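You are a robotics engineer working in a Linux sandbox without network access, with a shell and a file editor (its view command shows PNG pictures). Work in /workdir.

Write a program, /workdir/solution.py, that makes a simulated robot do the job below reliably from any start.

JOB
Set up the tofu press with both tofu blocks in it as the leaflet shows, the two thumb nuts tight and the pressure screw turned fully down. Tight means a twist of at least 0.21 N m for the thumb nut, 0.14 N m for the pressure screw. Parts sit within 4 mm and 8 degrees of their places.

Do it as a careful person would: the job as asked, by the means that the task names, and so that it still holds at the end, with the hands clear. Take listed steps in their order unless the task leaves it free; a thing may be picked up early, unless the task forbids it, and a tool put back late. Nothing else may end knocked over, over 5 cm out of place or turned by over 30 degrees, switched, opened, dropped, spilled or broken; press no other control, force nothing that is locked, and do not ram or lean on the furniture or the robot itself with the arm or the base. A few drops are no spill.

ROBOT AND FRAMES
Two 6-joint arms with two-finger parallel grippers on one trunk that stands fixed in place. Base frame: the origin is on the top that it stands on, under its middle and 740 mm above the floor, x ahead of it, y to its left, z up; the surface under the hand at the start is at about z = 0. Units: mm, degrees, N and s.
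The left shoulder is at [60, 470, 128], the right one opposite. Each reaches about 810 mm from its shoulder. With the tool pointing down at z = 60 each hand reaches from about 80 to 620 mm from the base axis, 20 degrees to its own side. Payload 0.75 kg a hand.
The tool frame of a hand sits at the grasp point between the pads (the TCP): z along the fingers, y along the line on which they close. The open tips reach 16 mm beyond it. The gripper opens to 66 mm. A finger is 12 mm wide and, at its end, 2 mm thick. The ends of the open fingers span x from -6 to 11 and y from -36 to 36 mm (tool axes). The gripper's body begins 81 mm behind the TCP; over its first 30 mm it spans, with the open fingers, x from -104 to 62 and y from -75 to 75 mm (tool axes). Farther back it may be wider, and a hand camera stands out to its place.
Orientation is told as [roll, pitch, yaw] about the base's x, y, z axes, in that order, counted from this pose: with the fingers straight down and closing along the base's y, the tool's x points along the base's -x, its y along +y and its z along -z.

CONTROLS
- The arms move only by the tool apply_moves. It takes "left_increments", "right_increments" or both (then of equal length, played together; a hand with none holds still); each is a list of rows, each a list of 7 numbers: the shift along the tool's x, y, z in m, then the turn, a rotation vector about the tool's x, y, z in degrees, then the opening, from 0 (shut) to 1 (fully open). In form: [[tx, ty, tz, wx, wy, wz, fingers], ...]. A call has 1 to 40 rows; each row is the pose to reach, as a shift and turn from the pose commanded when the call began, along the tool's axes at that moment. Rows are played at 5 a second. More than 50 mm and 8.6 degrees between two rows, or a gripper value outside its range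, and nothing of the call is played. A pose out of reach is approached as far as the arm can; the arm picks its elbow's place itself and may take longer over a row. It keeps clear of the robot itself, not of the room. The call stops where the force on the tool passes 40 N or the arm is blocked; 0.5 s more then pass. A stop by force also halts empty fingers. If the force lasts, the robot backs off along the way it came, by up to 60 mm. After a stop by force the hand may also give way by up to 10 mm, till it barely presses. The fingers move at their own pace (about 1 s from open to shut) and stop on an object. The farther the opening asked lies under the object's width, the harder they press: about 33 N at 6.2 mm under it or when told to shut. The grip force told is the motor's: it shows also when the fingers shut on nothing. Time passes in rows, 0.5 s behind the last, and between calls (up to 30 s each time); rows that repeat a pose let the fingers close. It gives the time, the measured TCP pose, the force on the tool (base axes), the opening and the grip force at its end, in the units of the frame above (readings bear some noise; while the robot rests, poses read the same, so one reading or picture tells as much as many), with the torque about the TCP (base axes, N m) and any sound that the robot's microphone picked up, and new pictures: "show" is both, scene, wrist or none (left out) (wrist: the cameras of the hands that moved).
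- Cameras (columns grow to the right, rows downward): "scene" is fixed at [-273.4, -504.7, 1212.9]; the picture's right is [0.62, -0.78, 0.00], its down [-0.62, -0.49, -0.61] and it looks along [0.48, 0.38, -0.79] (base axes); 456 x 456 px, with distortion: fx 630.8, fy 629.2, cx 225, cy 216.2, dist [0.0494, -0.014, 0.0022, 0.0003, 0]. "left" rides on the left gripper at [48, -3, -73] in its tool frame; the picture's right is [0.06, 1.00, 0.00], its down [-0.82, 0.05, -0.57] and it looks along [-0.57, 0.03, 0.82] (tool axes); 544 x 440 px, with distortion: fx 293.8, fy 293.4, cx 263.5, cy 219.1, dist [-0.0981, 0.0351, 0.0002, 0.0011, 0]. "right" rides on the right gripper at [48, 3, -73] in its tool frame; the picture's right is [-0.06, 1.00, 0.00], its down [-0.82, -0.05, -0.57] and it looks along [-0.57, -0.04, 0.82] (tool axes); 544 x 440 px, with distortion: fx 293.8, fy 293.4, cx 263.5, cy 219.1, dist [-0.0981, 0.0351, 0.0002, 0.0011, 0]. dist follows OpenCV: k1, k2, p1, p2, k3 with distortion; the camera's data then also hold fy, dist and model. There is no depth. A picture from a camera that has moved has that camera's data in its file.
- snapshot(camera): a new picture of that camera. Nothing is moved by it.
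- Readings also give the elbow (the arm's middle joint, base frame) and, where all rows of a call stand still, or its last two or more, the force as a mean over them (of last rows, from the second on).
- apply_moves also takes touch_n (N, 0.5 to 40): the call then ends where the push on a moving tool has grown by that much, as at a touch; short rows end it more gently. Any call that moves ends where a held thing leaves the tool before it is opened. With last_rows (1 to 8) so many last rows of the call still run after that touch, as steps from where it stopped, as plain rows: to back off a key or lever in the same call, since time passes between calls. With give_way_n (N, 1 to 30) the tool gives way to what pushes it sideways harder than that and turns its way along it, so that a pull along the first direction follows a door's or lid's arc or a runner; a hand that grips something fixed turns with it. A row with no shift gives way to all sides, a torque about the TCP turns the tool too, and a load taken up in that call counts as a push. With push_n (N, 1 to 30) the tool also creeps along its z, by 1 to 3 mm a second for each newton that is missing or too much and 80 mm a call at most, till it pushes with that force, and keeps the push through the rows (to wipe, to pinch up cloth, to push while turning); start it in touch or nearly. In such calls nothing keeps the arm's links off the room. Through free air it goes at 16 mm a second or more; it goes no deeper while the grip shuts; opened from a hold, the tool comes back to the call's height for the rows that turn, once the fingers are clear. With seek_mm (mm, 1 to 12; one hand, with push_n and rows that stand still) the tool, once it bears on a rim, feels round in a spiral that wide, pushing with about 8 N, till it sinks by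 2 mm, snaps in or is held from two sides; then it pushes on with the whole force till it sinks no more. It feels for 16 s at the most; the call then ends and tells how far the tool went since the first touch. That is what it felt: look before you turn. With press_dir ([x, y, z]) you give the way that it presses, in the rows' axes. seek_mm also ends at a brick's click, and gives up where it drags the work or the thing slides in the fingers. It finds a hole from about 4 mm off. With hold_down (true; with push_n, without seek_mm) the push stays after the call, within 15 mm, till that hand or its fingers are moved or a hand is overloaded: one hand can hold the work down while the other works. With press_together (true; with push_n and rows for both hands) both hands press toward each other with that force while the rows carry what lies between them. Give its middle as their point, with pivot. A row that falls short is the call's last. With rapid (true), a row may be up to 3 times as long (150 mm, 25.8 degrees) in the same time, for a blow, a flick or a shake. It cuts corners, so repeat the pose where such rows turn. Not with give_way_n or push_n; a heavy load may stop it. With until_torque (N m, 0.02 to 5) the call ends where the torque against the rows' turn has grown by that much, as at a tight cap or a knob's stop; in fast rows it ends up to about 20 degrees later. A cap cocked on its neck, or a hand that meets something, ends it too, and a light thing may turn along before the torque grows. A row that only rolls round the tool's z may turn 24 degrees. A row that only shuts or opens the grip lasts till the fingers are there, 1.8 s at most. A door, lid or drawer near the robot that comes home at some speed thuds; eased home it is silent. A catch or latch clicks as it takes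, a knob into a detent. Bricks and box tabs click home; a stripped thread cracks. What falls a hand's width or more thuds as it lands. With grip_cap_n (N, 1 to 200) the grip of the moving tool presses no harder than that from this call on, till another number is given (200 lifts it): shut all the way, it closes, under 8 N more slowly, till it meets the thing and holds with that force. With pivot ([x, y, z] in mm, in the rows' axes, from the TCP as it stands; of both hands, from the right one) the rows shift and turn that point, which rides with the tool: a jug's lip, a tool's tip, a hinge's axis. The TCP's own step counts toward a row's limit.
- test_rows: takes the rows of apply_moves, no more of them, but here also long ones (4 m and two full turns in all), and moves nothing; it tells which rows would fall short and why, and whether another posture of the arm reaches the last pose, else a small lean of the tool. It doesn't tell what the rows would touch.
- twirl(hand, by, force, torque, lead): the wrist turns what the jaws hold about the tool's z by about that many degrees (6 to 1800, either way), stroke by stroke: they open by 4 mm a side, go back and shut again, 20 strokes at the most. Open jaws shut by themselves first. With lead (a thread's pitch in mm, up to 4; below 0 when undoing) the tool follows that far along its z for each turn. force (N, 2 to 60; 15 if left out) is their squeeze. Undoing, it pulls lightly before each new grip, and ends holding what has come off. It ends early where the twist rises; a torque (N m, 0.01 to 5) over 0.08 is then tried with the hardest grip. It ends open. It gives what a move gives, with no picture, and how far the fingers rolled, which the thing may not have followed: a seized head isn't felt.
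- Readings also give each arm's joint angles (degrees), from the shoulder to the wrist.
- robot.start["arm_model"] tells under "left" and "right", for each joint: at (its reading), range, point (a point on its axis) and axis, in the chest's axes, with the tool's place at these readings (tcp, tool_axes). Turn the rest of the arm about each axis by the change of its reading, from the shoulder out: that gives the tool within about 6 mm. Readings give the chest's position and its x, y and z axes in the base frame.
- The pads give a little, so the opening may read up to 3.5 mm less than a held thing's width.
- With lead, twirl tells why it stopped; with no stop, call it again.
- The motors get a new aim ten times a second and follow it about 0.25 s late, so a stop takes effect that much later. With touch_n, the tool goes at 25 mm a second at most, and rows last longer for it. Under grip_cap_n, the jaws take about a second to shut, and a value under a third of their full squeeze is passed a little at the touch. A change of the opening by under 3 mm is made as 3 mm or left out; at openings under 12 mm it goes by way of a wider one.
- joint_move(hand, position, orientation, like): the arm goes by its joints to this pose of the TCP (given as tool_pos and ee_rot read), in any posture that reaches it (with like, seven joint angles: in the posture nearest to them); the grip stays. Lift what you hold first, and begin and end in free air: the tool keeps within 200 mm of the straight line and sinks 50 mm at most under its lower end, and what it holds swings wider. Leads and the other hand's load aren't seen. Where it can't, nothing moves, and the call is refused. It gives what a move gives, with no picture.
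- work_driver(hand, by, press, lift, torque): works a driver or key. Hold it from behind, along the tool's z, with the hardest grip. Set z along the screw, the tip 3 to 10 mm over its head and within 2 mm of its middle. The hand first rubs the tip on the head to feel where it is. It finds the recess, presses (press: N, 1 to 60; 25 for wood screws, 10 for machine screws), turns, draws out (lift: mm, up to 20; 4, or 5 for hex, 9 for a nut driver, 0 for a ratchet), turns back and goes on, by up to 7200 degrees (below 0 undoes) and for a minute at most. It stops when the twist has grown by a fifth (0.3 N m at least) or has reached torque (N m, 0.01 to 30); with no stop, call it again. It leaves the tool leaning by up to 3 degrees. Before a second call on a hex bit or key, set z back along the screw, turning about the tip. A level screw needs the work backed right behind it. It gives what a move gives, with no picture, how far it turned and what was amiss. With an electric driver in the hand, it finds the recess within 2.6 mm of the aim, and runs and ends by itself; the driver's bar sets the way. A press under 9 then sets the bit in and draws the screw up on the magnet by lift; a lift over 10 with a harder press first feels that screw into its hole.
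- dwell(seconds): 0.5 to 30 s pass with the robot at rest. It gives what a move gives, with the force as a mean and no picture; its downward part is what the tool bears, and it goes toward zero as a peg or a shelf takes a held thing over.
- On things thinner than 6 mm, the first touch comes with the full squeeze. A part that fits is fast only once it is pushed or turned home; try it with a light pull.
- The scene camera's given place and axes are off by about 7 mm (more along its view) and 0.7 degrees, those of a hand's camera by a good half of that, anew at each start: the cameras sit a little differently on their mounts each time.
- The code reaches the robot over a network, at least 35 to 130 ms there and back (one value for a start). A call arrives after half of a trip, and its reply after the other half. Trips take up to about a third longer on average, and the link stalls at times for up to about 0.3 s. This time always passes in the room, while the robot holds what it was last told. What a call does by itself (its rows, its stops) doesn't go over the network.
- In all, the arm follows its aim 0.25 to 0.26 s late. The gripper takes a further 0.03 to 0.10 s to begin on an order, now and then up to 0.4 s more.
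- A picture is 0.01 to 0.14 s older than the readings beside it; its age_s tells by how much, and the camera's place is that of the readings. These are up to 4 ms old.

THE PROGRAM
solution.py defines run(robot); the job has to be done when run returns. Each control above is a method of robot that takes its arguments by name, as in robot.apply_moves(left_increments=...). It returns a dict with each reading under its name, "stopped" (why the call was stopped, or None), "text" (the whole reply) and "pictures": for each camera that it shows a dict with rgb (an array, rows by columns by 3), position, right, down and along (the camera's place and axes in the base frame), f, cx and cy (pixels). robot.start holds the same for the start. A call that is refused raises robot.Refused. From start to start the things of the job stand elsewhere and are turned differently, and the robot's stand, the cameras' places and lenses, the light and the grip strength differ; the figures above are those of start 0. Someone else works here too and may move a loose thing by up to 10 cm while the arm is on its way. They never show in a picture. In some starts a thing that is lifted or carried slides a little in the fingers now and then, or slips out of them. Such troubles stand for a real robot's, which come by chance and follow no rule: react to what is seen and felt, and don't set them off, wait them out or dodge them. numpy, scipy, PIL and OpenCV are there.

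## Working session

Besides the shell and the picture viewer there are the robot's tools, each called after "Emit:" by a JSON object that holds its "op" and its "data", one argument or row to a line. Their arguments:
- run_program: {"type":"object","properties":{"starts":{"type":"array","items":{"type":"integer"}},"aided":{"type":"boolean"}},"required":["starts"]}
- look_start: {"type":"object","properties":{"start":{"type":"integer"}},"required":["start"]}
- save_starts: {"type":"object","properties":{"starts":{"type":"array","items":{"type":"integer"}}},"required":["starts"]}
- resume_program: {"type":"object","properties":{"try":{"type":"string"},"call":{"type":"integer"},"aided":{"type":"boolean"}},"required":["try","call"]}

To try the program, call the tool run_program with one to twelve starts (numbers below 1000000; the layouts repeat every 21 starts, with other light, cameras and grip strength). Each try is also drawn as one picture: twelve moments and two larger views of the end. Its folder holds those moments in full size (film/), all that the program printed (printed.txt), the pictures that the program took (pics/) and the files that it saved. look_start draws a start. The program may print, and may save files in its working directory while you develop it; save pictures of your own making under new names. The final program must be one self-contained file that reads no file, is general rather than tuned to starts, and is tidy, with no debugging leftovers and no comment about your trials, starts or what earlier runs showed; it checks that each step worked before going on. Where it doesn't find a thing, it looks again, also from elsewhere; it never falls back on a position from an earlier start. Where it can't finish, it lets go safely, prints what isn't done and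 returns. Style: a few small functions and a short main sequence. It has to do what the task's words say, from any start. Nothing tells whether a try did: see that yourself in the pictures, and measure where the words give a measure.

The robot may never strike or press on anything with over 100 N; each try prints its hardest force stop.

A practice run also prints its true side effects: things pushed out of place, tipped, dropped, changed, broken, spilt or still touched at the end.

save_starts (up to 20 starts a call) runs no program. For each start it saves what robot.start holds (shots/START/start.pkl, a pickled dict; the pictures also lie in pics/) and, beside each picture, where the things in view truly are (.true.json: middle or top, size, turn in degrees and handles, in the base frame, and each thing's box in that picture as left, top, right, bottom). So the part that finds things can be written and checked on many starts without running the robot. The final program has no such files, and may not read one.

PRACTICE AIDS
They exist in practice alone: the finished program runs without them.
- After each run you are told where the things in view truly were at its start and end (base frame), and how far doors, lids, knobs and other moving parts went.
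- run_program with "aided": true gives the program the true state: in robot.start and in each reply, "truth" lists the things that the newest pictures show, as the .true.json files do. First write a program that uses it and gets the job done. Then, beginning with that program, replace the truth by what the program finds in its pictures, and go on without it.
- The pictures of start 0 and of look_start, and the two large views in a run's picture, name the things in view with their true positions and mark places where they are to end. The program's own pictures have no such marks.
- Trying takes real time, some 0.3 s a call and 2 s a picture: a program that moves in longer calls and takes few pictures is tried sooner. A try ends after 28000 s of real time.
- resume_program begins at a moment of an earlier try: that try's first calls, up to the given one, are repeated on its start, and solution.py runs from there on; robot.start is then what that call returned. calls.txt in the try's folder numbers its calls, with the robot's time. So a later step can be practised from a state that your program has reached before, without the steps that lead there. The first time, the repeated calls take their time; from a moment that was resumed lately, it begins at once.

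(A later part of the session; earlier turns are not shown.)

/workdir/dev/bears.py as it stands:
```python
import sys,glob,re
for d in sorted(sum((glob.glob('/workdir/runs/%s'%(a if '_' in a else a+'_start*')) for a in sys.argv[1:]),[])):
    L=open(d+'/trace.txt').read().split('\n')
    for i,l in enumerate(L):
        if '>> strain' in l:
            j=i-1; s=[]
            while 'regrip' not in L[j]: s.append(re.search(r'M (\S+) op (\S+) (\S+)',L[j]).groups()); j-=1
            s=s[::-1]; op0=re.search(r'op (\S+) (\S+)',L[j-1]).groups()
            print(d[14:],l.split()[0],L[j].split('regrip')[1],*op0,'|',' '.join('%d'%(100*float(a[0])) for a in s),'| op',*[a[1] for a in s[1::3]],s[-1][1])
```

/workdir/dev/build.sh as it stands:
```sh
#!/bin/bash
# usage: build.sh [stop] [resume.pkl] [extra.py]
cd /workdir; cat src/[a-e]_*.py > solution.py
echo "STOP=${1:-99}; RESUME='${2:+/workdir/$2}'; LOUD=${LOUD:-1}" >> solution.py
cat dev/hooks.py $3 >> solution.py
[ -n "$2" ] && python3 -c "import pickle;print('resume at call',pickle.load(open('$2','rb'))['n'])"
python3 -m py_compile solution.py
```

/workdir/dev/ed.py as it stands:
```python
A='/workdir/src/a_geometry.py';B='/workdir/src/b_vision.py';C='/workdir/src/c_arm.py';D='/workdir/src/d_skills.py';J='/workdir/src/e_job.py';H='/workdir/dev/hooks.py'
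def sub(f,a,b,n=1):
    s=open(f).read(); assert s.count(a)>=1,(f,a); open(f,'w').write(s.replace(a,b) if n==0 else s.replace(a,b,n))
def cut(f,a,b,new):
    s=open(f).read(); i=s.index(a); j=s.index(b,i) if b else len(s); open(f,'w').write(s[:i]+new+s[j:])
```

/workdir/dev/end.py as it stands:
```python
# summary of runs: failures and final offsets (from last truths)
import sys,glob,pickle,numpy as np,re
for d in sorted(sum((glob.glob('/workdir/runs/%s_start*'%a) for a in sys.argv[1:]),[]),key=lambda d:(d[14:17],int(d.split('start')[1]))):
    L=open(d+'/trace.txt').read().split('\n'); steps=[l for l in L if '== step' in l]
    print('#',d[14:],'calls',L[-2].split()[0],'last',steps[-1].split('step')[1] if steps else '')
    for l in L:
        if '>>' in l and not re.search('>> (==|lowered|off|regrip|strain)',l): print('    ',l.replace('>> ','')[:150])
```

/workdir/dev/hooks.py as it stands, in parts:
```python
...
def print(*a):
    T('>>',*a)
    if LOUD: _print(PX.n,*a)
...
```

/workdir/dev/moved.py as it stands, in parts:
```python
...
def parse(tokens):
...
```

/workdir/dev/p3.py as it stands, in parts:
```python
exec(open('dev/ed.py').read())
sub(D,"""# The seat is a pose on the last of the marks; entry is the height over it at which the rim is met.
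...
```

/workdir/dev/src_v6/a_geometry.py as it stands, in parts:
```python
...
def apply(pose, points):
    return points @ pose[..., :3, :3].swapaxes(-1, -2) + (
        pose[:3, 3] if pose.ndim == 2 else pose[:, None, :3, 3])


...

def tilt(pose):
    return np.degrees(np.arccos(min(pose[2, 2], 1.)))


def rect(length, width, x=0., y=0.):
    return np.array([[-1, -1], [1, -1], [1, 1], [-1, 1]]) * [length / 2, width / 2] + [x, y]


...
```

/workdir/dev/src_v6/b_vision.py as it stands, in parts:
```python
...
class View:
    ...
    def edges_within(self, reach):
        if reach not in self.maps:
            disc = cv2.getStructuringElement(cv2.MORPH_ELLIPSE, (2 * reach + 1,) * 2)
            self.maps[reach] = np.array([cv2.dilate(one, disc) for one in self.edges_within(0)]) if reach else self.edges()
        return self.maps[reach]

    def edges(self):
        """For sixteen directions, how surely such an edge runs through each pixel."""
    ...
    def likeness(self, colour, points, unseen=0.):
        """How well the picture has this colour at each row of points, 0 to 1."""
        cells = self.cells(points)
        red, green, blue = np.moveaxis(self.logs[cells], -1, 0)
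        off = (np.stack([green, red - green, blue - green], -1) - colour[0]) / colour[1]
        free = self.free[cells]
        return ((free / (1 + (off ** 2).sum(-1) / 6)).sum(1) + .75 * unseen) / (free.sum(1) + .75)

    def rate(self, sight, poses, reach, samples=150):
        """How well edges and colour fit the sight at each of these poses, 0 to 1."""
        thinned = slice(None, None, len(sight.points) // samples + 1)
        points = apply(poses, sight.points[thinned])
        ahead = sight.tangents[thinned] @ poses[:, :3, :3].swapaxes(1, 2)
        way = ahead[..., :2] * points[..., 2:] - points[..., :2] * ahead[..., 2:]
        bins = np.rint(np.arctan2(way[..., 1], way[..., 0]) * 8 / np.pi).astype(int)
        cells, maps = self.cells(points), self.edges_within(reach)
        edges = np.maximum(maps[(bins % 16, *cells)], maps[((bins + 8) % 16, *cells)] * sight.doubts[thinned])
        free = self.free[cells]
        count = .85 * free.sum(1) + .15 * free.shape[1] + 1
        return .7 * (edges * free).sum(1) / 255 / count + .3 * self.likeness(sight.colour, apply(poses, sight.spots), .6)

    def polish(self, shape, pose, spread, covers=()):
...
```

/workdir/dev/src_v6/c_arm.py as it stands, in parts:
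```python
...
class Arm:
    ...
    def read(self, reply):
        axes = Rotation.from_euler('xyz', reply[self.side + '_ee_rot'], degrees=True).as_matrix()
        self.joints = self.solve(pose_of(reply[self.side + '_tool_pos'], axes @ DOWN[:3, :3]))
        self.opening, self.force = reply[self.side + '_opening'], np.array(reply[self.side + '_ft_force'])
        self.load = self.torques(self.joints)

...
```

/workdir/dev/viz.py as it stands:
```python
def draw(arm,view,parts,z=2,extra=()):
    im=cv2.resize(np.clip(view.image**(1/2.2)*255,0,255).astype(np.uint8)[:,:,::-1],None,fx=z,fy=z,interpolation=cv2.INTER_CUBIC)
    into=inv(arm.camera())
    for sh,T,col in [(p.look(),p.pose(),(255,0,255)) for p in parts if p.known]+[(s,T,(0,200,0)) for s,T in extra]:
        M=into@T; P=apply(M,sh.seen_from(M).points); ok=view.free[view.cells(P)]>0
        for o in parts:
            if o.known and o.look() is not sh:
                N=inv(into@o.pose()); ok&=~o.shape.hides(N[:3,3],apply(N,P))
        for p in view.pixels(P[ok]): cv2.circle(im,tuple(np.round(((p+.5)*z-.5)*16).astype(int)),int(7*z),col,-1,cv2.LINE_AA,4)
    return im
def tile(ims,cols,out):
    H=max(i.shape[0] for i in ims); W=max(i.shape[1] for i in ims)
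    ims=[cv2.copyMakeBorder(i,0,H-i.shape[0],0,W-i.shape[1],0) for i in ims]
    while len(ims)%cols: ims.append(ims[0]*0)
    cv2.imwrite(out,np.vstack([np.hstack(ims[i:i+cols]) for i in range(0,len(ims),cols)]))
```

```bash
cd /workdir && cat > /tmp/e2.py <<'EOF'
exec(open('dev/ed.py').read())
sub(B,'''            self.maps[reach] = np.array([cv2.dilate(one, disc) for one in self.edges_within(0)]) if reach else self.edges()
''','''            self.maps[reach] = (np.array([cv2.dilate(one, disc) for one in self.edges_within(0)])
                                if reach else self.edges())
''')
sub(B,'''        return .7 * (edges * free).sum(1) / 255 / count + .3 * self.likeness(sight.colour, apply(poses, sight.spots), .6)
''','''        likeness = self.likeness(sight.colour, apply(poses, sight.spots), .6)
        return .7 * (edges * free).sum(1) / 255 / count + .3 * likeness
''')
EOF
python3 /tmp/e2.py; cat src/[a-e]_*.py > /tmp/final.py; cat > dev/unused.py <<'EOF'
import ast,re,sys,collections
src=open(sys.argv[1]).read(); t=ast.parse(src)
words=collections.Counter(re.findall(r'[A-Za-z_]\w*',re.sub(r'""".*?"""|#.*?\n','',src,flags=re.S)))
print('once:',[w for w,c in words.items() if c==1 and any((isinstance(n,(ast.FunctionDef,ast.ClassDef)) and n.name==w) or (isinstance(n,ast.Name) and n.id==w and isinstance(n.ctx,ast.Store)) or (isinstance(n,ast.Attribute) and n.attr==w and isinstance(n.ctx,ast.Store)) or (isinstance(n,ast.alias) and n.name==w) for n in ast.walk(t))])
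for f in ast.walk(t):
    if isinstance(f,ast.FunctionDef):
        st={n.id for n in ast.walk(f) if isinstance(n,ast.Name) and isinstance(n.ctx,ast.Store)}|{a.arg for a in f.args.args}
        ld={n.id for n in ast.walk(f) if isinstance(n,ast.Name) and isinstance(n.ctx,ast.Load)}
        if st-ld-{'_','self'}: print(f.name,st-ld-{'_','self'})
print(max(map(len,src.split('\n'))), src.count('\n'))
EOF
python3 dev/unused.py /tmp/final.py; grep -n "#" /tmp/final.py | cut -c1-160
```

```text
once: ['tilt', 'run']
119 1471
20:# ---------------------------------------------------------------- geometry
163:# ---------------------------------------------------------------- the parts
168:# A colour is the mean and the spread of log green, log red/green and log blue/green.
209:# A way to lie on the bench: the pose, its turns about the vertical, how uncertain it is,
210:# and, for a dark thing, the diameter of a circle around it that is brighter.
221:# ---------------------------------------------------------------- pictures
381:# ---------------------------------------------------------------- what is known
530:# ---------------------------------------------------------------- the arms
742:# ---------------------------------------------------------------- getting about and looking
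805:# Nothing else looks like the base, while many a dark patch looks like the screw.
876:# ---------------------------------------------------------------- taking and placing
897:# Wobble is how far a part may turn as the fingers shut; slack, how it may slide in them later.
1026:# Marks are the parts to steer by, the base first. The seat is a pose on the carrier;
1027:# entry is the height over it at which the rim is met.
1185:# ---------------------------------------------------------------- threads
1253:# ---------------------------------------------------------------- the job
```

```bash
cd /workdir && cat > /tmp/e3.py <<'EOF'
exec(open('dev/ed.py').read())
cut(A,'def tilt(','def rect(','')
EOF
python3 /tmp/e3.py; grep -n "tilt" dev/hooks.py dev/viz.py src/*.py; LOUD=0 dev/build.sh
```

```text
(no output)
```

Emit:
{"op": "run_program", "data": {
  "starts": [168,173,175,176,177,182,183,187,190,191,192,199],
  "aided": true
}}

```text
start 168: the program ran to its end; ended at 1213 s after 832 calls; force stops 0; side effects: none; picture: runs/054_start168/film.png
truly, at the start (base frame, mm): tofu press base middle [290.0, 47.0, 71.0], turned -14.0 degrees; drip pan middle [257.0, 359.0, 14.0], turned 81.0 degrees; tofu mold middle [366.0, 327.0, 35.0], turned -90.0 degrees; tofu block middle [461.0, 372.0, 24.0], turned -90.0 degrees; tofu block middle [471.0, 295.0, 24.0], turned -139.0 degrees; pressing plate middle [263.0, -250.0, 19.0], turned -90.0 degrees; cross bar middle [333.0, -250.0, 12.0], turned -90.0 degrees; nylon washer middle [431.0, -180.0, 15.0], turned -90.0 degrees; nylon washer middle [431.0, -240.0, 15.0], turned -90.0 degrees; thumb nut middle [497.0, -170.0, 12.0], turned 57.0 degrees; thumb nut middle [385.0, -218.0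, 12.0], turned 11.0 degrees; pressure screw middle [513.0, -337.0, 24.0], turned 29.0 degrees; beige prep tray middle [366.0, -250.0, 15.0], turned -90.0 degrees; blue prep tray middle [358.0, 317.0, 6.0], turned -90.0 degrees; tofu press leaflet middle [641.0, -15.0, 133.0], turned -91.0 degrees
truly, at the end (base frame, mm): tofu press base middle [248.0, -28.0, 71.0], turned -11.0 degrees; drip pan middle [248.0, -28.0, 32.0], turned -11.0 degrees; tofu mold middle [248.0, -29.0, 57.0], turned -11.0 degrees; tofu block middle [274.0, -33.0, 54.0], turned 170.0 degrees; tofu block middle [223.0, -24.0, 54.0], turned -10.0 degrees; pressing plate middle [248.0, -29.0, 89.0], turned -11.0 degrees; cross bar middle [248.0, -27.0, 120.0], turned 169.0 degrees; nylon washer middle [158.0, -10.0, 130.0], turned -29.0 degrees; nylon washer middle [338.0, -45.0, 130.0], turned -15.0 degrees; thumb nut middle [158.0, -11.0, 140.0], turned -39.0 degrees; thumb nut middle [338.0, -45.0, 140.0], turned 41.0 degrees; pressure screw middle [248.0, -27.0, 133.0], turned -152.0 degrees; napkin middle [322.0, 564.0, 17.0], its own corners [[263.0, 627.0, 1.0], [244.0, 487.0, 1.0], [401.0, 498.0, 1.0], [384.0, 644.0, 1.0]], 25% lying open; blue prep tray middle [358.0, 317.0, 6.0], turned -90.0 degrees; beige prep tray middle [366.0, -250.0, 15.0], turned -90.0 degrees
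last step 11 pressure screw calls 832

start 173: the program ran to its end; ended at 1193 s after 856 calls; force stops 0; side effects: none; picture: runs/054_start173/film.png
truly, at the start (base frame, mm): tofu press base middle [340.0, 13.0, 71.0], turned 3.0 degrees; drip pan middle [271.0, 360.0, 14.0], turned -90.0 degrees; tofu mold middle [374.0, 360.0, 35.0], turned -90.0 degrees; tofu block middle [476.0, 360.0, 24.0], turned 60.0 degrees; tofu block middle [478.0, 277.0, 24.0], turned -178.0 degrees; pressing plate middle [257.0, -237.0, 19.0], turned -94.0 degrees; cross bar middle [326.0, -242.0, 12.0], turned -94.0 degrees; nylon washer middle [429.0, -180.0, 15.0], turned -94.0 degrees; nylon washer middle [425.0, -240.0, 15.0], turned -94.0 degrees; thumb nut middle [485.0, -326.0, 12.0], turned 56.0 degrees; thumb nut middle [478.0, -244.0, 12.0], turned -94.0 degrees; pressure screw middle [264.0, -133.0, 24.0], turned 29.0 degrees; beige prep tray middle [359.0, -245.0, 15.0], turned -94.0 degrees; tofu press leaflet middle [649.0, 54.0, 133.0], turned -89.0 degrees; blue prep tray middle [366.0, 350.0, 6.0], turned -90.0 degrees
truly, at the end (base frame, mm): tofu press base middle [232.0, -28.0, 71.0], turned -5.0 degrees; drip pan middle [232.0, -29.0, 32.0], turned -6.0 degrees; tofu mold middle [232.0, -28.0, 57.0], turned -5.0 degrees; tofu block middle [258.0, -31.0, 54.0], turned -6.0 degrees; tofu block middle [207.0, -26.0, 54.0], turned -5.0 degrees; pressing plate middle [232.0, -28.0, 89.0], turned -5.0 degrees; cross bar middle [231.0, -28.0, 120.0], turned 175.0 degrees; thumb nut middle [141.0, -19.0, 140.0], turned 140.0 degrees; thumb nut middle [324.0, -36.0, 140.0], turned -148.0 degrees; pressure screw middle [231.0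, -28.0, 133.0], turned -133.0 degrees; napkin middle [322.0, 564.0, 17.0], its own corners [[263.0, 627.0, 1.0], [244.0, 487.0, 1.0], [401.0, 498.0, 1.0], [384.0, 644.0, 1.0]], 25% lying open; blue prep tray middle [366.0, 350.0, 6.0], turned -90.0 degrees; beige prep tray middle [359.0, -245.0, 15.0], turned -94.0 degrees
last step 11 pressure screw calls 856

start 175: the program ran to its end; ended at 1212 s after 824 calls; force stops 0; side effects: none; picture: runs/054_start175/film.png
truly, at the start (base frame, mm): tofu press base middle [382.0, 43.0, 71.0], turned -174.0 degrees; drip pan middle [247.0, 294.0, 14.0], turned -94.0 degrees; tofu mold middle [349.0, 287.0, 35.0], turned -94.0 degrees; tofu block middle [432.0, 325.0, 24.0], turned -103.0 degrees; tofu block middle [441.0, 237.0, 24.0], turned -94.0 degrees; pressing plate middle [256.0, -310.0, 19.0], turned -91.0 degrees; cross bar middle [326.0, -311.0, 12.0], turned -91.0 degrees; nylon washer middle [425.0, -243.0, 15.0], turned -91.0 degrees; nylon washer middle [424.0, -303.0, 15.0], turned -91.0 degrees; thumb nut middle [494.0, -380.0, 12.0], turned 142.0 degrees; thumb nut middle [280.0, -209.0, 12.0], turned -1.0 degrees; pressure screw middle [379.0, -248.0, 24.0], turned -3.0 degrees; beige prep tray middle [359.0, -312.0, 15.0], turned -91.0 degrees; blue prep tray middle [341.0, 278.0, 6.0], turned -94.0 degrees; tofu press leaflet middle [633.0, 134.0, 133.0], turned -93.0 degrees
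truly, at the end (base frame, mm): tofu press base middle [251.0, -26.0, 71.0], turned 173.0 degrees; drip pan middle [251.0, -27.0, 32.0], turned -7.0 degrees; tofu mold middle [250.0, -27.0, 57.0], turned -8.0 degrees; tofu block middle [275.0, -30.0, 54.0], turned 172.0 degrees; tofu block middle [225.0, -23.0, 54.0], turned -8.0 degrees; pressing plate middle [251.0, -27.0, 89.0], turned -7.0 degrees; cross bar middle [251.0, -26.0, 120.0], turned 173.0 degrees; thumb nut middle [342.0, -38.0, 140.0], turned -154.0 degrees; thumb nut middle [159.0, -15.0, 140.0], turned 23.0 degrees; pressure screw middle [251.0, -26.0, 133.0], turned -138.0 degrees; napkin middle [322.0, 514.0, 17.0], its own corners [[263.0, 577.0, 1.0], [244.0, 437.0, 1.0], [401.0, 448.0, 1.0], [384.0, 594.0, 1.0]], 25% lying open; beige prep tray middle [359.0, -312.0, 15.0], turned -91.0 degrees; blue prep tray middle [341.0, 278.0, 6.0], turned -94.0 degrees
last step 11 pressure screw calls 824

start 176: the program ran to its end; ended at 1199 s after 839 calls; force stops 0; side effects: none; picture: runs/054_start176/film.png
truly, at the start (base frame, mm): tofu press base middle [341.0, 9.0, 71.0], turned -36.0 degrees; drip pan middle [246.0, 295.0, 14.0], turned -87.0 degrees; tofu mold middle [348.0, 300.0, 35.0], turned -87.0 degrees; tofu block middle [441.0, 349.0, 24.0], turned -87.0 degrees; tofu block middle [445.0, 260.0, 24.0], turned -87.0 degrees; pressing plate middle [264.0, -259.0, 19.0], turned -120.0 degrees; cross bar middle [357.0, -308.0, 12.0], turned 85.0 degrees; nylon washer middle [424.0, -236.0, 15.0], turned -96.0 degrees; nylon washer middle [417.0, -296.0, 15.0], turned -96.0 degrees; thumb nut middle [476.0, -242.0, 12.0], turned -96.0 degrees;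 thumb nut middle [463.0, -398.0, 12.0], turned 111.0 degrees; pressure screw middle [262.0, -381.0, 24.0], turned -106.0 degrees; blue prep tray middle [341.0, 290.0, 6.0], turned -87.0 degrees; beige prep tray middle [352.0, -299.0, 15.0], turned -96.0 degrees; tofu press leaflet middle [644.0, -20.0, 133.0], turned -90.0 degrees
truly, at the end (base frame, mm): tofu press base middle [227.0, -29.0, 71.0], turned -6.0 degrees; drip pan middle [227.0, -30.0, 32.0], turned -6.0 degrees; tofu mold middle [228.0, -28.0, 57.0], turned -6.0 degrees; tofu block middle [201.0, -24.0, 54.0], turned -6.0 degrees; tofu block middle [254.0, -29.0, 54.0], turned 174.0 degrees; pressing plate middle [228.0, -28.0, 89.0], turned -6.0 degrees; cross bar middle [227.0, -28.0, 120.0], turned -6.0 degrees; thumb nut middle [319.0, -39.0, 140.0], turned -125.0 degrees; thumb nut middle [136.0, -20.0, 140.0], turned 177.0 degrees; pressure screw middle [227.0, -28.0, 133.0], turned -70.0 degrees; napkin middle [322.0, 514.0, 17.0], its own corners [[263.0, 577.0, 1.0], [244.0, 437.0, 1.0], [401.0, 448.0, 1.0], [384.0, 594.0, 1.0]], 25% lying open; blue prep tray middle [341.0, 290.0, 6.0], turned -87.0 degrees; beige prep tray middle [352.0, -299.0, 15.0], turned -96.0 degrees; bamboo peg middle [247.0, 775.0, 52.0], turned -90.0 degrees; bamboo peg middle [203.0, 775.0, 52.0], turned -90.0 degrees; bamboo peg middle [159.0, 775.0, 52.0], turned -90.0 degrees
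last step 11 pressure screw calls 839

start 177: the program ran to its end; ended at 1187 s after 848 calls; force stops 0; side effects: none; picture: runs/054_start177/film.png
truly, at the start (base frame, mm): tofu press base middle [309.0, -8.0, 71.0], turned -119.0 degrees; drip pan middle [245.0, 270.0, 14.0], turned -89.0 degrees; tofu mold middle [348.0, 271.0, 35.0], turned -89.0 degrees; tofu block middle [442.0, 335.0, 24.0], turned 55.0 degrees; tofu block middle [401.0, 173.0, 24.0], turned -88.0 degrees; pressing plate middle [261.0, -335.0, 19.0], turned -88.0 degrees; cross bar middle [331.0, -332.0, 12.0], turned -88.0 degrees; nylon washer middle [426.0, -259.0, 15.0], turned -88.0 degrees; nylon washer middle [428.0, -319.0, 15.0], turned -88.0 degrees; thumb nut middle [479.0, -257.0, 12.0], turned -88.0 degrees; thumb nut middle [488.0, -367.0, 12.0], turned 164.0 degrees; pressure screw middle [268.0, -249.0, 18.0], turned -70.0 degrees; beige prep tray middle [364.0, -331.0, 15.0], turned -88.0 degrees; blue prep tray middle [340.0, 261.0, 6.0], turned -89.0 degrees; tofu press leaflet middle [642.0, -2.0, 133.0], turned -91.0 degrees
truly, at the end (base frame, mm): tofu press base middle [242.0, -23.0, 71.0], turned 175.0 degrees; drip pan middle [241.0, -23.0, 32.0], turned -5.0 degrees; tofu mold middle [242.0, -23.0, 57.0], turned -5.0 degrees; tofu block middle [216.0, -20.0, 54.0], turned 175.0 degrees; tofu block middle [267.0, -24.0, 54.0], turned 175.0 degrees; pressing plate middle [242.0, -23.0, 89.0], turned -5.0 degrees; cross bar middle [241.0, -22.0, 120.0], turned 175.0 degrees; nylon washer middle [333.0, -31.0, 130.0], turned -11.0 degrees; nylon washer middle [151.0, -14.0, 130.0], turned -33.0 degrees; thumb nut middle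 [334.0, -31.0, 140.0], turned -162.0 degrees; thumb nut middle [150.0, -14.0, 140.0], turned -124.0 degrees; pressure screw middle [241.0, -22.0, 133.0], turned 169.0 degrees; napkin middle [322.0, 514.0, 17.0], its own corners [[263.0, 577.0, 1.0], [244.0, 437.0, 1.0], [401.0, 448.0, 1.0], [384.0, 594.0, 1.0]], 25% lying open; beige prep tray middle [364.0, -331.0, 15.0], turned -88.0 degrees; blue prep tray middle [340.0, 261.0, 6.0], turned -89.0 degrees; bamboo peg middle [247.0, 775.0, 52.0], turned -90.0 degrees
last step 11 pressure screw calls 848

start 182: the program ran to its end; ended at 1210 s after 850 calls; force stops 0; side effects: none; picture: runs/054_start182/film.png
truly, at the start (base frame, mm): tofu press base middle [311.0, 70.0, 71.0], turned 7.0 degrees; drip pan middle [263.0, 312.0, 14.0], turned -92.0 degrees; tofu mold middle [366.0, 309.0, 35.0], turned -92.0 degrees; tofu block middle [462.0, 350.0, 24.0], turned -92.0 degrees; tofu block middle [466.0, 226.0, 24.0], turned 82.0 degrees; pressing plate middle [255.0, -335.0, 19.0], turned -104.0 degrees; cross bar middle [325.0, -300.0, 12.0], turned -87.0 degrees; nylon washer middle [419.0, -225.0, 15.0], turned -87.0 degrees; nylon washer middle [422.0, -284.0, 15.0], turned -87.0 degrees; thumb nut middle [375.0, -302.0, 12.0], turned 105.0 degrees; thumb nut middle [475.0, -282.0, 12.0], turned -87.0 degrees; pressure screw middle [271.0, -232.0, 18.0], turned -49.0 degrees; blue prep tray middle [357.0, 299.0, 6.0], turned -92.0 degrees; beige prep tray middle [358.0, -298.0, 15.0], turned -87.0 degrees; tofu press leaflet middle [640.0, -7.0, 133.0], turned -91.0 degrees; napkin middle [322.0, 514.0, 17.0], its own corners [[263.0, 577.0, 1.0], [244.0, 437.0, 1.0],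 [401.0, 448.0, 1.0], [384.0, 594.0, 1.0]], 25% lying open
truly, at the end (base frame, mm): tofu press base middle [222.0, -26.0, 71.0], turned -5.0 degrees; drip pan middle [222.0, -27.0, 32.0], turned -5.0 degrees; tofu mold middle [223.0, -26.0, 57.0], turned -6.0 degrees; tofu block middle [197.0, -23.0, 54.0], turned -5.0 degrees; tofu block middle [249.0, -28.0, 54.0], turned -6.0 degrees; pressing plate middle [222.0, -25.0, 89.0], turned -6.0 degrees; cross bar middle [223.0, -26.0, 120.0], turned 175.0 degrees; nylon washer middle [131.0, -18.0, 130.0], turned -21.0 degrees; nylon washer middle [314.0, -35.0, 130.0], turned -10.0 degrees; thumb nut middle [314.0, -35.0, 140.0], turned 147.0 degrees; thumb nut middle [131.0, -18.0, 140.0], turned 27.0 degrees; pressure screw middle [223.0, -26.0, 133.0], turned -74.0 degrees; napkin middle [322.0, 514.0, 17.0], its own corners [[263.0, 577.0, 1.0], [244.0, 437.0, 1.0], [401.0, 448.0, 1.0], [384.0, 594.0, 1.0]], 25% lying open; blue prep tray middle [357.0, 299.0, 6.0], turned -92.0 degrees; beige prep tray middle [358.0, -298.0, 15.0], turned -87.0 degrees
last step 11 pressure screw calls 850

start 183: the program ran to its end; ended at 1209 s after 830 calls; force stops 0; side effects: none; picture: runs/054_start183/film.png
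truly, at the start (base frame, mm): tofu press base middle [312.0, 59.0, 71.0], turned -17.0 degrees; drip pan middle [221.0, 310.0, 14.0], turned -90.0 degrees; tofu mold middle [337.0, 274.0, 35.0], turned 89.0 degrees; tofu block middle [419.0, 355.0, 24.0], turned -90.0 degrees; tofu block middle [419.0, 265.0, 24.0], turned -90.0 degrees; pressing plate middle [213.0, -300.0, 19.0], turned -90.0 degrees; cross bar middle [283.0, -300.0, 12.0], turned -90.0 degrees; nylon washer middle [381.0, -230.0, 15.0], turned -90.0 degrees; nylon washer middle [381.0, -290.0, 15.0], turned -90.0 degrees; thumb nut middle [445.0, -211.0, 12.0], turned -116.0 degrees; pressure screw middle [166.0, -201.0, 24.0], turned 143.0 degrees; beige prep tray middle [316.0, -300.0, 15.0], turned -90.0 degrees; blue prep tray middle [316.0, 300.0, 6.0], turned -90.0 degrees; tofu press leaflet middle [586.0, 0.0, 133.0], turned -90.0 degrees; napkin middle [272.0, 514.0, 17.0], its own corners [[213.0, 577.0, 1.0], [194.0, 437.0, 1.0], [351.0, 448.0, 1.0], [334.0, 594.0, 1.0]], 25% lying open
truly, at the end (base frame, mm): tofu press base middle [240.0, -17.0, 71.0], turned -5.0 degrees; drip pan middle [240.0, -18.0, 32.0], turned -5.0 degrees; tofu mold middle [241.0, -16.0, 57.0], turned 176.0 degrees; tofu block middle [216.0, -15.0, 54.0], turned -5.0 degrees; tofu block middle [268.0, -18.0, 54.0], turned 176.0 degrees; pressing plate middle [241.0, -16.0, 89.0], turned -4.0 degrees; cross bar middle [240.0, -17.0, 120.0], turned 175.0 degrees; thumb nut middle [332.0, -25.0, 140.0], turned -128.0 degrees; thumb nut middle [148.0, -9.0, 140.0], turned 148.0 degrees; pressure screw middle [240.0, -17.0, 133.0], turned 173.0 degrees; napkin middle [272.0, 514.0, 17.0], its own corners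 [[213.0, 577.0, 1.0], [194.0, 437.0, 1.0], [351.0, 448.0, 1.0], [334.0, 594.0, 1.0]], 25% lying open; blue prep tray middle [316.0, 300.0, 6.0], turned -90.0 degrees; beige prep tray middle [316.0, -300.0, 15.0], turned -90.0 degrees
last step 11 pressure screw calls 830

start 187: the program ran to its end; ended at 1200 s after 848 calls; force stops 0; side effects: none; picture: runs/054_start187/film.png
truly, at the start (base frame, mm): tofu press base middle [334.0, -3.0, 71.0], turned -89.0 degrees; drip pan middle [249.0, 301.0, 14.0], turned -91.0 degrees; tofu mold middle [352.0, 299.0, 35.0], turned -91.0 degrees; tofu block middle [466.0, 351.0, 24.0], turned 163.0 degrees; tofu block middle [446.0, 238.0, 24.0], turned -88.0 degrees; pressing plate middle [253.0, -248.0, 19.0], turned -82.0 degrees; cross bar middle [335.0, -300.0, 12.0], turned -90.0 degrees; nylon washer middle [433.0, -230.0, 15.0], turned -90.0 degrees; nylon washer middle [433.0, -290.0, 15.0], turned -90.0 degrees; thumb nut middle [486.0, -230.0, 12.0], turned -90.0 degrees; thumb nut middle [389.0, -265.0, 12.0], turned 68.0 degrees; pressure screw middle [283.0, -367.0, 24.0], turned 89.0 degrees; beige prep tray middle [368.0, -300.0, 15.0], turned -90.0 degrees; blue prep tray middle [344.0, 289.0, 6.0], turned -91.0 degrees; tofu press leaflet middle [644.0, 30.0, 133.0], turned -88.0 degrees
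truly, at the end (base frame, mm): tofu press base middle [249.0, -23.0, 71.0], turned -10.0 degrees; drip pan middle [248.0, -23.0, 32.0], turned -10.0 degrees; tofu mold middle [248.0, -22.0, 57.0], turned -10.0 degrees; tofu block middle [223.0, -18.0, 54.0], turned 169.0 degrees; tofu block middle [273.0, -27.0, 54.0], turned 169.0 degrees; pressing plate middle [249.0, -23.0, 89.0], turned -10.0 degrees; cross bar middle [249.0, -23.0, 120.0], turned 170.0 degrees; thumb nut middle [340.0, -39.0, 140.0], turned -114.0 degrees; thumb nut middle [159.0, -6.0, 140.0], turned 102.0 degrees; pressure screw middle [249.0, -23.0, 133.0], turned -147.0 degrees; napkin middle [322.0, 514.0, 17.0], its own corners [[263.0, 577.0, 1.0], [244.0, 437.0, 1.0], [401.0, 448.0, 1.0], [384.0, 594.0, 1.0]], 25% lying open; blue prep tray middle [344.0, 289.0, 6.0], turned -91.0 degrees; beige prep tray middle [368.0, -300.0, 15.0], turned -90.0 degrees
last step 11 pressure screw calls 848

start 190: the program ran to its end; ended at 1254 s after 902 calls; force stops 0; side effects: none; picture: runs/054_start190/film.png
truly, at the start (base frame, mm): tofu press base middle [340.0, 75.0, 71.0], turned -12.0 degrees; drip pan middle [263.0, 399.0, 14.0], turned -94.0 degrees; tofu mold middle [366.0, 416.0, 35.0], turned -94.0 degrees; tofu block middle [355.0, 303.0, 24.0], turned 139.0 degrees; tofu block middle [458.0, 341.0, 24.0], turned -94.0 degrees; pressing plate middle [250.0, -147.0, 19.0], turned -78.0 degrees; cross bar middle [326.0, -201.0, 12.0], turned -89.0 degrees; nylon washer middle [423.0, -129.0, 15.0], turned -89.0 degrees; nylon washer middle [424.0, -189.0, 15.0], turned -89.0 degrees; thumb nut middle [377.0, -181.0, 12.0], turned 116.0 degrees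; thumb nut middle [275.0, -237.0, 12.0], turned 100.0 degrees; pressure screw middle [386.0, -313.0, 24.0], turned -99.0 degrees; beige prep tray middle [359.0, -200.0, 15.0], turned -89.0 degrees; blue prep tray middle [358.0, 383.0, 6.0], turned -94.0 degrees; tofu press leaflet middle [643.0, 184.0, 133.0], turned -88.0 degrees
truly, at the end (base frame, mm): tofu press base middle [234.0, -19.0, 71.0], turned -3.0 degrees; drip pan middle [234.0, -19.0, 32.0], turned 177.0 degrees; tofu mold middle [235.0, -19.0, 57.0], turned -3.0 degrees; tofu block middle [260.0, -22.0, 54.0], turned -3.0 degrees; tofu block middle [209.0, -18.0, 54.0], turned -3.0 degrees; pressing plate middle [236.0, -19.0, 89.0], turned -3.0 degrees; cross bar middle [235.0, -19.0, 120.0], turned 177.0 degrees; thumb nut middle [326.0, -23.0, 140.0], turned 143.0 degrees; thumb nut middle [142.0, -14.0, 140.0], turned 121.0 degrees; pressure screw middle [235.0, -19.0, 133.0], turned 169.0 degrees; blue prep tray middle [358.0, 383.0, 6.0], turned -94.0 degrees; napkin middle [322.0, 614.0, 17.0], its own corners [[263.0, 677.0, 1.0], [244.0, 537.0, 1.0], [401.0, 548.0, 1.0], [384.0, 694.0, 1.0]], 25% lying open; beige prep tray middle [359.0, -209.0, 15.0], turned -89.0 degrees
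last step 11 pressure screw calls 902

start 191: the program ran to its end; ended at 1251 s after 897 calls; force stops 0; side effects: none; picture: runs/054_start191/film.png
truly, at the start (base frame, mm): tofu press base middle [315.0, -2.0, 71.0], turned -175.0 degrees; drip pan middle [248.0, 300.0, 14.0], turned -82.0 degrees; tofu mold middle [360.0, 274.0, 35.0], turned 103.0 degrees; tofu block middle [419.0, 397.0, 24.0], turned 7.0 degrees; tofu block middle [450.0, 283.0, 24.0], turned -82.0 degrees; pressing plate middle [258.0, -239.0, 19.0], turned -93.0 degrees; cross bar middle [328.0, -242.0, 12.0], turned -93.0 degrees; nylon washer middle [429.0, -177.0, 15.0], turned -93.0 degrees; nylon washer middle [426.0, -237.0, 15.0], turned -93.0 degrees; thumb nut middle [417.0, -348.0, 12.0], turned -172.0 degrees; thumb nut middle [479.0, -240.0, 12.0], turned -93.0 degrees; pressure screw middle [472.0, -305.0, 24.0], turned -136.0 degrees; beige prep tray middle [361.0, -244.0, 15.0], turned -93.0 degrees; blue prep tray middle [343.0, 303.0, 6.0], turned -82.0 degrees; tofu press leaflet middle [649.0, 92.0, 133.0], turned -90.0 degrees
truly, at the end (base frame, mm): tofu press base middle [241.0, -22.0, 71.0], turned 176.0 degrees; drip pan middle [240.0, -23.0, 32.0], turned -4.0 degrees; tofu mold middle [241.0, -23.0, 57.0], turned 176.0 degrees; tofu block middle [266.0, -24.0, 54.0], turned -4.0 degrees; tofu block middle [215.0, -22.0, 54.0], turned -4.0 degrees; pressing plate middle [240.0, -22.0, 89.0], turned -4.0 degrees; cross bar middle [241.0, -21.0, 120.0], turned 176.0 degrees; thumb nut middle [149.0, -15.0, 140.0], turned -127.0 degrees; pressure screw middle [241.0, -21.0, 133.0], turned -108.0 degrees; napkin middle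 [322.0, 564.0, 17.0], its own corners [[263.0, 627.0, 1.0], [244.0, 487.0, 1.0], [401.0, 498.0, 1.0], [384.0, 644.0, 1.0]], 25% lying open; blue prep tray middle [343.0, 303.0, 6.0], turned -82.0 degrees; beige prep tray middle [359.0, -245.0, 15.0], turned -93.0 degrees
last step 11 pressure screw calls 897

start 192: the program ran to its end; ended at 1326 s after 931 calls; force stops 0; side effects: none; picture: runs/054_start192/film.png
truly, at the start (base frame, mm): tofu press base middle [328.0, 19.0, 71.0], turned 115.0 degrees; drip pan middle [268.0, 310.0, 14.0], turned 89.0 degrees; tofu mold middle [374.0, 310.0, 35.0], turned -90.0 degrees; tofu block middle [469.0, 355.0, 24.0], turned -90.0 degrees; tofu block middle [438.0, 216.0, 24.0], turned -90.0 degrees; pressing plate middle [257.0, -286.0, 19.0], turned -93.0 degrees; cross bar middle [327.0, -290.0, 12.0], turned -93.0 degrees; nylon washer middle [429.0, -225.0, 15.0], turned -93.0 degrees; nylon washer middle [426.0, -285.0, 15.0], turned -93.0 degrees; thumb nut middle [497.0, -213.0, 12.0], turned 131.0 degrees; thumb nut middle [483.0, -382.0, 12.0], turned -6.0 degrees; pressure screw middle [517.0, -275.0, 20.0], turned -176.0 degrees; beige prep tray middle [360.0, -292.0, 15.0], turned -93.0 degrees; blue prep tray middle [366.0, 300.0, 6.0], turned -90.0 degrees; tofu press leaflet middle [648.0, -24.0, 133.0], turned -90.0 degrees
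truly, at the end (base frame, mm): tofu press base middle [244.0, -18.0, 71.0], turned 170.0 degrees; drip pan middle [244.0, -19.0, 32.0], turned 170.0 degrees; tofu mold middle [244.0, -19.0, 57.0], turned -10.0 degrees; tofu block middle [218.0, -15.0, 54.0], turned -10.0 degrees; tofu block middle [269.0, -24.0, 54.0], turned 170.0 degrees; pressing plate middle [244.0, -19.0, 89.0], turned -10.0 degrees; cross bar middle [244.0, -19.0, 120.0], turned 169.0 degrees; nylon washer middle [335.0, -34.0, 130.0], turned -17.0 degrees; nylon washer middle [154.0, -2.0, 130.0], turned -29.0 degrees; thumb nut middle [335.0, -35.0, 140.0], turned 38.0 degrees; thumb nut middle [154.0, -2.0, 140.0], turned 51.0 degrees; pressure screw middle [244.0, -19.0, 133.0], turned 175.0 degrees; napkin middle [322.0, 514.0, 17.0], its own corners [[263.0, 577.0, 1.0], [244.0, 437.0, 1.0], [401.0, 448.0, 1.0], [384.0, 594.0, 1.0]], 25% lying open; blue prep tray middle [366.0, 300.0, 6.0], turned -90.0 degrees; beige prep tray middle [362.0, -291.0, 15.0], turned -92.0 degrees; bamboo peg middle [247.0, 775.0, 52.0], turned -90.0 degrees
last step 11 pressure screw calls 931

start 199: the program ran to its end; ended at 1295 s after 862 calls; force stops 0; side effects: none; picture: runs/054_start199/film.png
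truly, at the start (base frame, mm): tofu press base middle [323.0, 48.0, 71.0], turned 174.0 degrees; drip pan middle [253.0, 296.0, 14.0], turned -91.0 degrees; tofu mold middle [356.0, 295.0, 35.0], turned -91.0 degrees; tofu block middle [451.0, 339.0, 24.0], turned -91.0 degrees; tofu block middle [437.0, 260.0, 24.0], turned -6.0 degrees; pressing plate middle [256.0, -295.0, 19.0], turned -93.0 degrees; cross bar middle [326.0, -298.0, 12.0], turned -93.0 degrees; nylon washer middle [427.0, -233.0, 15.0], turned -93.0 degrees; nylon washer middle [424.0, -293.0, 15.0], turned -93.0 degrees; thumb nut middle [476.0, -289.0, 12.0], turned -9.0 degrees; thumb nut middle [378.0, -309.0, 12.0], turned 117.0 degrees; pressure screw middle [425.0, -422.0, 30.0], turned 109.0 degrees; blue prep tray middle [348.0, 285.0, 6.0], turned -91.0 degrees; beige prep tray middle [359.0, -300.0, 15.0], turned -93.0 degrees; tofu press leaflet middle [640.0, 23.0, 133.0], turned -88.0 degrees
truly, at the end (base frame, mm): tofu press base middle [248.0, -27.0, 71.0], turned 174.0 degrees; drip pan middle [247.0, -28.0, 32.0], turned -6.0 degrees; tofu mold middle [248.0, -27.0, 57.0], turned -6.0 degrees; tofu block middle [221.0, -23.0, 54.0], turned -6.0 degrees; tofu block middle [273.0, -29.0, 54.0], turned 174.0 degrees; pressing plate middle [248.0, -27.0, 89.0], turned -6.0 degrees; cross bar middle [248.0, -27.0, 120.0], turned 174.0 degrees; nylon washer middle [157.0, -17.0, 130.0], turned -31.0 degrees; nylon washer middle [340.0, -37.0, 130.0], turned -10.0 degrees; thumb nut middle [157.0, -17.0, 140.0], turned 117.0 degrees; thumb nut middle [339.0, -37.0, 140.0], turned -154.0 degrees; pressure screw middle [248.0, -27.0, 133.0], turned -178.0 degrees; napkin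 middle [322.0, 514.0, 17.0], its own corners [[263.0, 577.0, 1.0], [244.0, 437.0, 1.0], [401.0, 448.0, 1.0], [384.0, 594.0, 1.0]], 25% lying open; beige prep tray middle [359.0, -300.0, 15.0], turned -93.0 degrees; blue prep tray middle [348.0, 285.0, 6.0], turned -91.0 degrees; bamboo peg middle [247.0, 775.0, 52.0], turned -90.0 degrees
last step 11 pressure screw calls 862
```

```bash
cd /workdir; python3 dev/end.py 054; python3 dev/bears.py 054 2>/dev/null | cut -c1-160 || cat dev/bears.py
```

```text
# 054_start168 calls 832 last  11 pressure screw
# 054_start173 calls 856 last  11 pressure screw
# 054_start175 calls 824 last  11 pressure screw
# 054_start176 calls 839 last  11 pressure screw
     365 first nut: the right arm was stopped: stopped in row 5 (right hand): the held thing left the tool; the commanded pose is now the measured one
# 054_start177 calls 848 last  11 pressure screw
# 054_start182 calls 850 last  11 pressure screw
     56 drip pan: the drip pan is no longer there
# 054_start183 calls 830 last  11 pressure screw
# 054_start187 calls 848 last  11 pressure screw
# 054_start190 calls 902 last  11 pressure screw
# 054_start191 calls 897 last  11 pressure screw
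     851 pressure screw: the pressure screw does not sit right
# 054_start192 calls 931 last  11 pressure screw
     373 first nut: the fingers shut to 32 mm on the thumb nut
     704 pressure screw: the fingers could not get round the pressure screw
     724 pressure screw: the fingers could not get round the pressure screw
# 054_start199 calls 862 last  11 pressure screw
     270 cross bar: the right arm was stopped: stopped in row 5 (right hand): the held thing left the tool; the commanded pose is now the measured one
     546 second nut: the right arm was stopped: stopped in row 5 (right hand): the held thing left the tool; the commanded pose is now the measured one
054_start168 525  [ 0.1 -0.2 -0.2] 29.0 33.0 | 33 31 28 25 24 18 17 13 14 9 7 -1 6 31 33 41 42 48 | op 29.0 28.5 28.3 27.6 26.9 26.9 26.9
054_start168 665  [-0.1 -0.4 -0.4] 28.8 33.6 | 28 34 42 43 | op 28.8 28.8
054_start168 824  [ 0.2 -0.3  1.1] 38.4 32.4 | 28 27 32 31 30 31 32 62 | op 38.4 38.4 38.4 38.4
054_start173 532  [ 0.6  0.5 -0.5] 28.9 33.2 | 26 32 33 36 38 39 37 38 32 31 28 28 22 25 20 13 13 -11 -7 0 -4 8 18 22 32 35 40 49 | op 28.9 28.9 28.9 28.9 28.9 
054_start173 681  [-0.   0.4 -0.5] 28.1 33.6 | 33 38 42 48 | op 28.1 28.1
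054_start173 848  [ 0.  -0.2 -0.2] 38.3 33.2 | 36 36 37 36 52 77 | op 38.3 38.3 38.6
054_start175 504  [-0.4 -0.2 -0.3] 27.2 32.8 | 31 41 44 | op 27.2 27.2
054_start175 660  [-0.5 -0.3  0.2] 28.9 33.4 | 26 25 21 16 14 13 11 5 9 -6 -11 12 23 28 34 37 43 | op 28.9 28.6 28.2 27.2 26.9 26.9 26.9
054_start175 816  [ 0.2 -0.2  0.4] 38.1 32.9 | 32 31 36 30 35 35 60 | op 38.1 38.1 38.1
054_start176 523  [-0.  -0.5 -0.4] 28.6 25.2 | 14 6 10 8 2 -1 8 26 24 38 38 38 45 | op 28.5 27.7 27.2 27.0 27.0
054_start176 668  [-0.2 -0.6 -0.2] 27.2 25.4 | 16 27 34 41 42 45 | op 27.0 27.0 27.0
054_start176 831  [0.2 0.1 0.6] 38.6 25.1 | 23 28 30 25 28 30 34 33 31 34 72 | op 38.6 38.6 38.6 38.7 38.7
054_start177 521  [ 0.5 -0.4 -0.7] 26.9 33.0 | 27 27 32 35 41 42 44 | op 26.9 26.9 26.9
054_start177 672  [ 0.1 -0.1 -0.5] 28.6 32.9 | 30 35 33 39 47 | op 28.8 28.8 28.8
054_start177 840  [ 0.1 -0.2 -0.1] 38.2 32.8 | 32 31 31 33 28 77 | op 38.2 38.2 38.2
054_start182 521  [-0.8 -0.5  0.2] 27.9 24.1 | 9 2 2 20 31 32 31 37 41 42 43 | op 27.6 27.0 27.0 27.0 27.0
054_start182 681  [-0.7 -0.5  0.5] 28.8 23.9 | 15 14 8 10 5 5 4 6 26 32 32 34 38 42 44 | op 28.5 27.6 27.0 27.0 27.0 27.0
054_start182 842  [ 0.  -0.1  0.9] 38.4 24.1 | 26 24 27 33 30 32 31 28 30 55 | op 38.4 38.4 38.4 38.4
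054_start183 513  [-0.3 -0.6  0.1] 28.8 32.8 | 15 14 10 4 5 5 -3 6 13 34 36 39 43 | op 28.4 28.0 27.2 26.8 26.8
054_start183 655  [-0.3 -0.  -0.1] 28.8 33.0 | 36 46 | op 28.8 28.8
054_start183 822  [0.2 0.1 0. ] 38.4 33.2 | 25 30 28 32 35 33 34 35 34 103 | op 38.4 38.4 38.4 38.4
054_start187 520  [ 0.3  0.3 -0.1] 27.0 32.2 | 34 37 40 44 | op 27.0 27.0
054_start187 683  [-0.3 -0.1 -0. ] 29.0 32.8 | 32 31 41 35 33 33 28 26 27 22 16 16 13 10 5 3 -6 4 13 32 42 39 48 | op 29.0 29.0 29.0 28.7 28.1 27.3 27.0 27.0 27
054_start187 840  [ 0.  -0.2  0.6] 38.3 32.6 | 28 31 33 35 36 33 33 60 | op 38.3 38.3 38.3 38.3
054_start190 536  [-0.2  0.4  0.8] 28.6 21.2 | 10 7 -9 1 0 10 20 23 28 31 34 32 35 42 43 | op 28.2 27.2 26.9 27.2 27.2 27.2
054_start190 690  [-0.5 -0.   0. ] 28.2 21.3 | 8 2 2 6 19 31 27 31 36 37 40 44 | op 27.9 27.2 27.2 27.2 27.2
054_start190 894  [-0.  -0.2 -0.1] 38.4 21.0 | 27 30 30 28 31 33 31 41 51 56 | op 38.4 38.4 38.4 38.4
054_start191 516  [-0.2 -0.1 -0.1] 28.4 33.0 | 28 28 36 36 41 41 47 | op 28.4 28.4 28.4
054_start191 660  [-0.3 -0.4 -0.1] 28.7 33.1 | 34 40 40 44 | op 28.7 28.7
054_start191 847  [0.1 0.  0.5] 38.3 32.6 | 27 27 28 33 35 33 32 36 32 64 | op 38.3 38.3 38.3 38.3
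054_start191 889  [ 0.2 -0.   0.2] 38.6 32.5 | 30 32 32 67 | op 38.6 38.6
054_start192 541  [ 0.7  0.8 -0.2] 28.9 29.7 | 32 40 34 38 37 32 28 31 26 26 23 19 13 13 10 8 1 3 8 24 43 | op 28.9 28.9 28.9 28.9 28.1 27.7 26.9 26.9
054_start192 685  [ 0.  -0.5 -0.2] 28.5 29.6 | 37 40 41 48 | op 28.5 28.5
054_start192 923  [-0.   0.  -0.2] 38.2 29.6 | 36 31 34 75 | op 38.2 38.2
054_start199 525  [-0.2  0.3  0.1] 26.9 32.9 | 42 45 | op 26.9 26.9
054_start199 704  [-0.3  0.3 -0.1] 28.8 33.6 | 19 14 11 10 6 5 -12 12 20 37 35 36 42 45 | op 28.3 27.8 26.9 26.9 26.9 26.9
054_start199 854  [0.1 0.1 0.5] 38.4 32.4 | 34 37 32 39 37 62 | op 38.4 38.4 38.4
```

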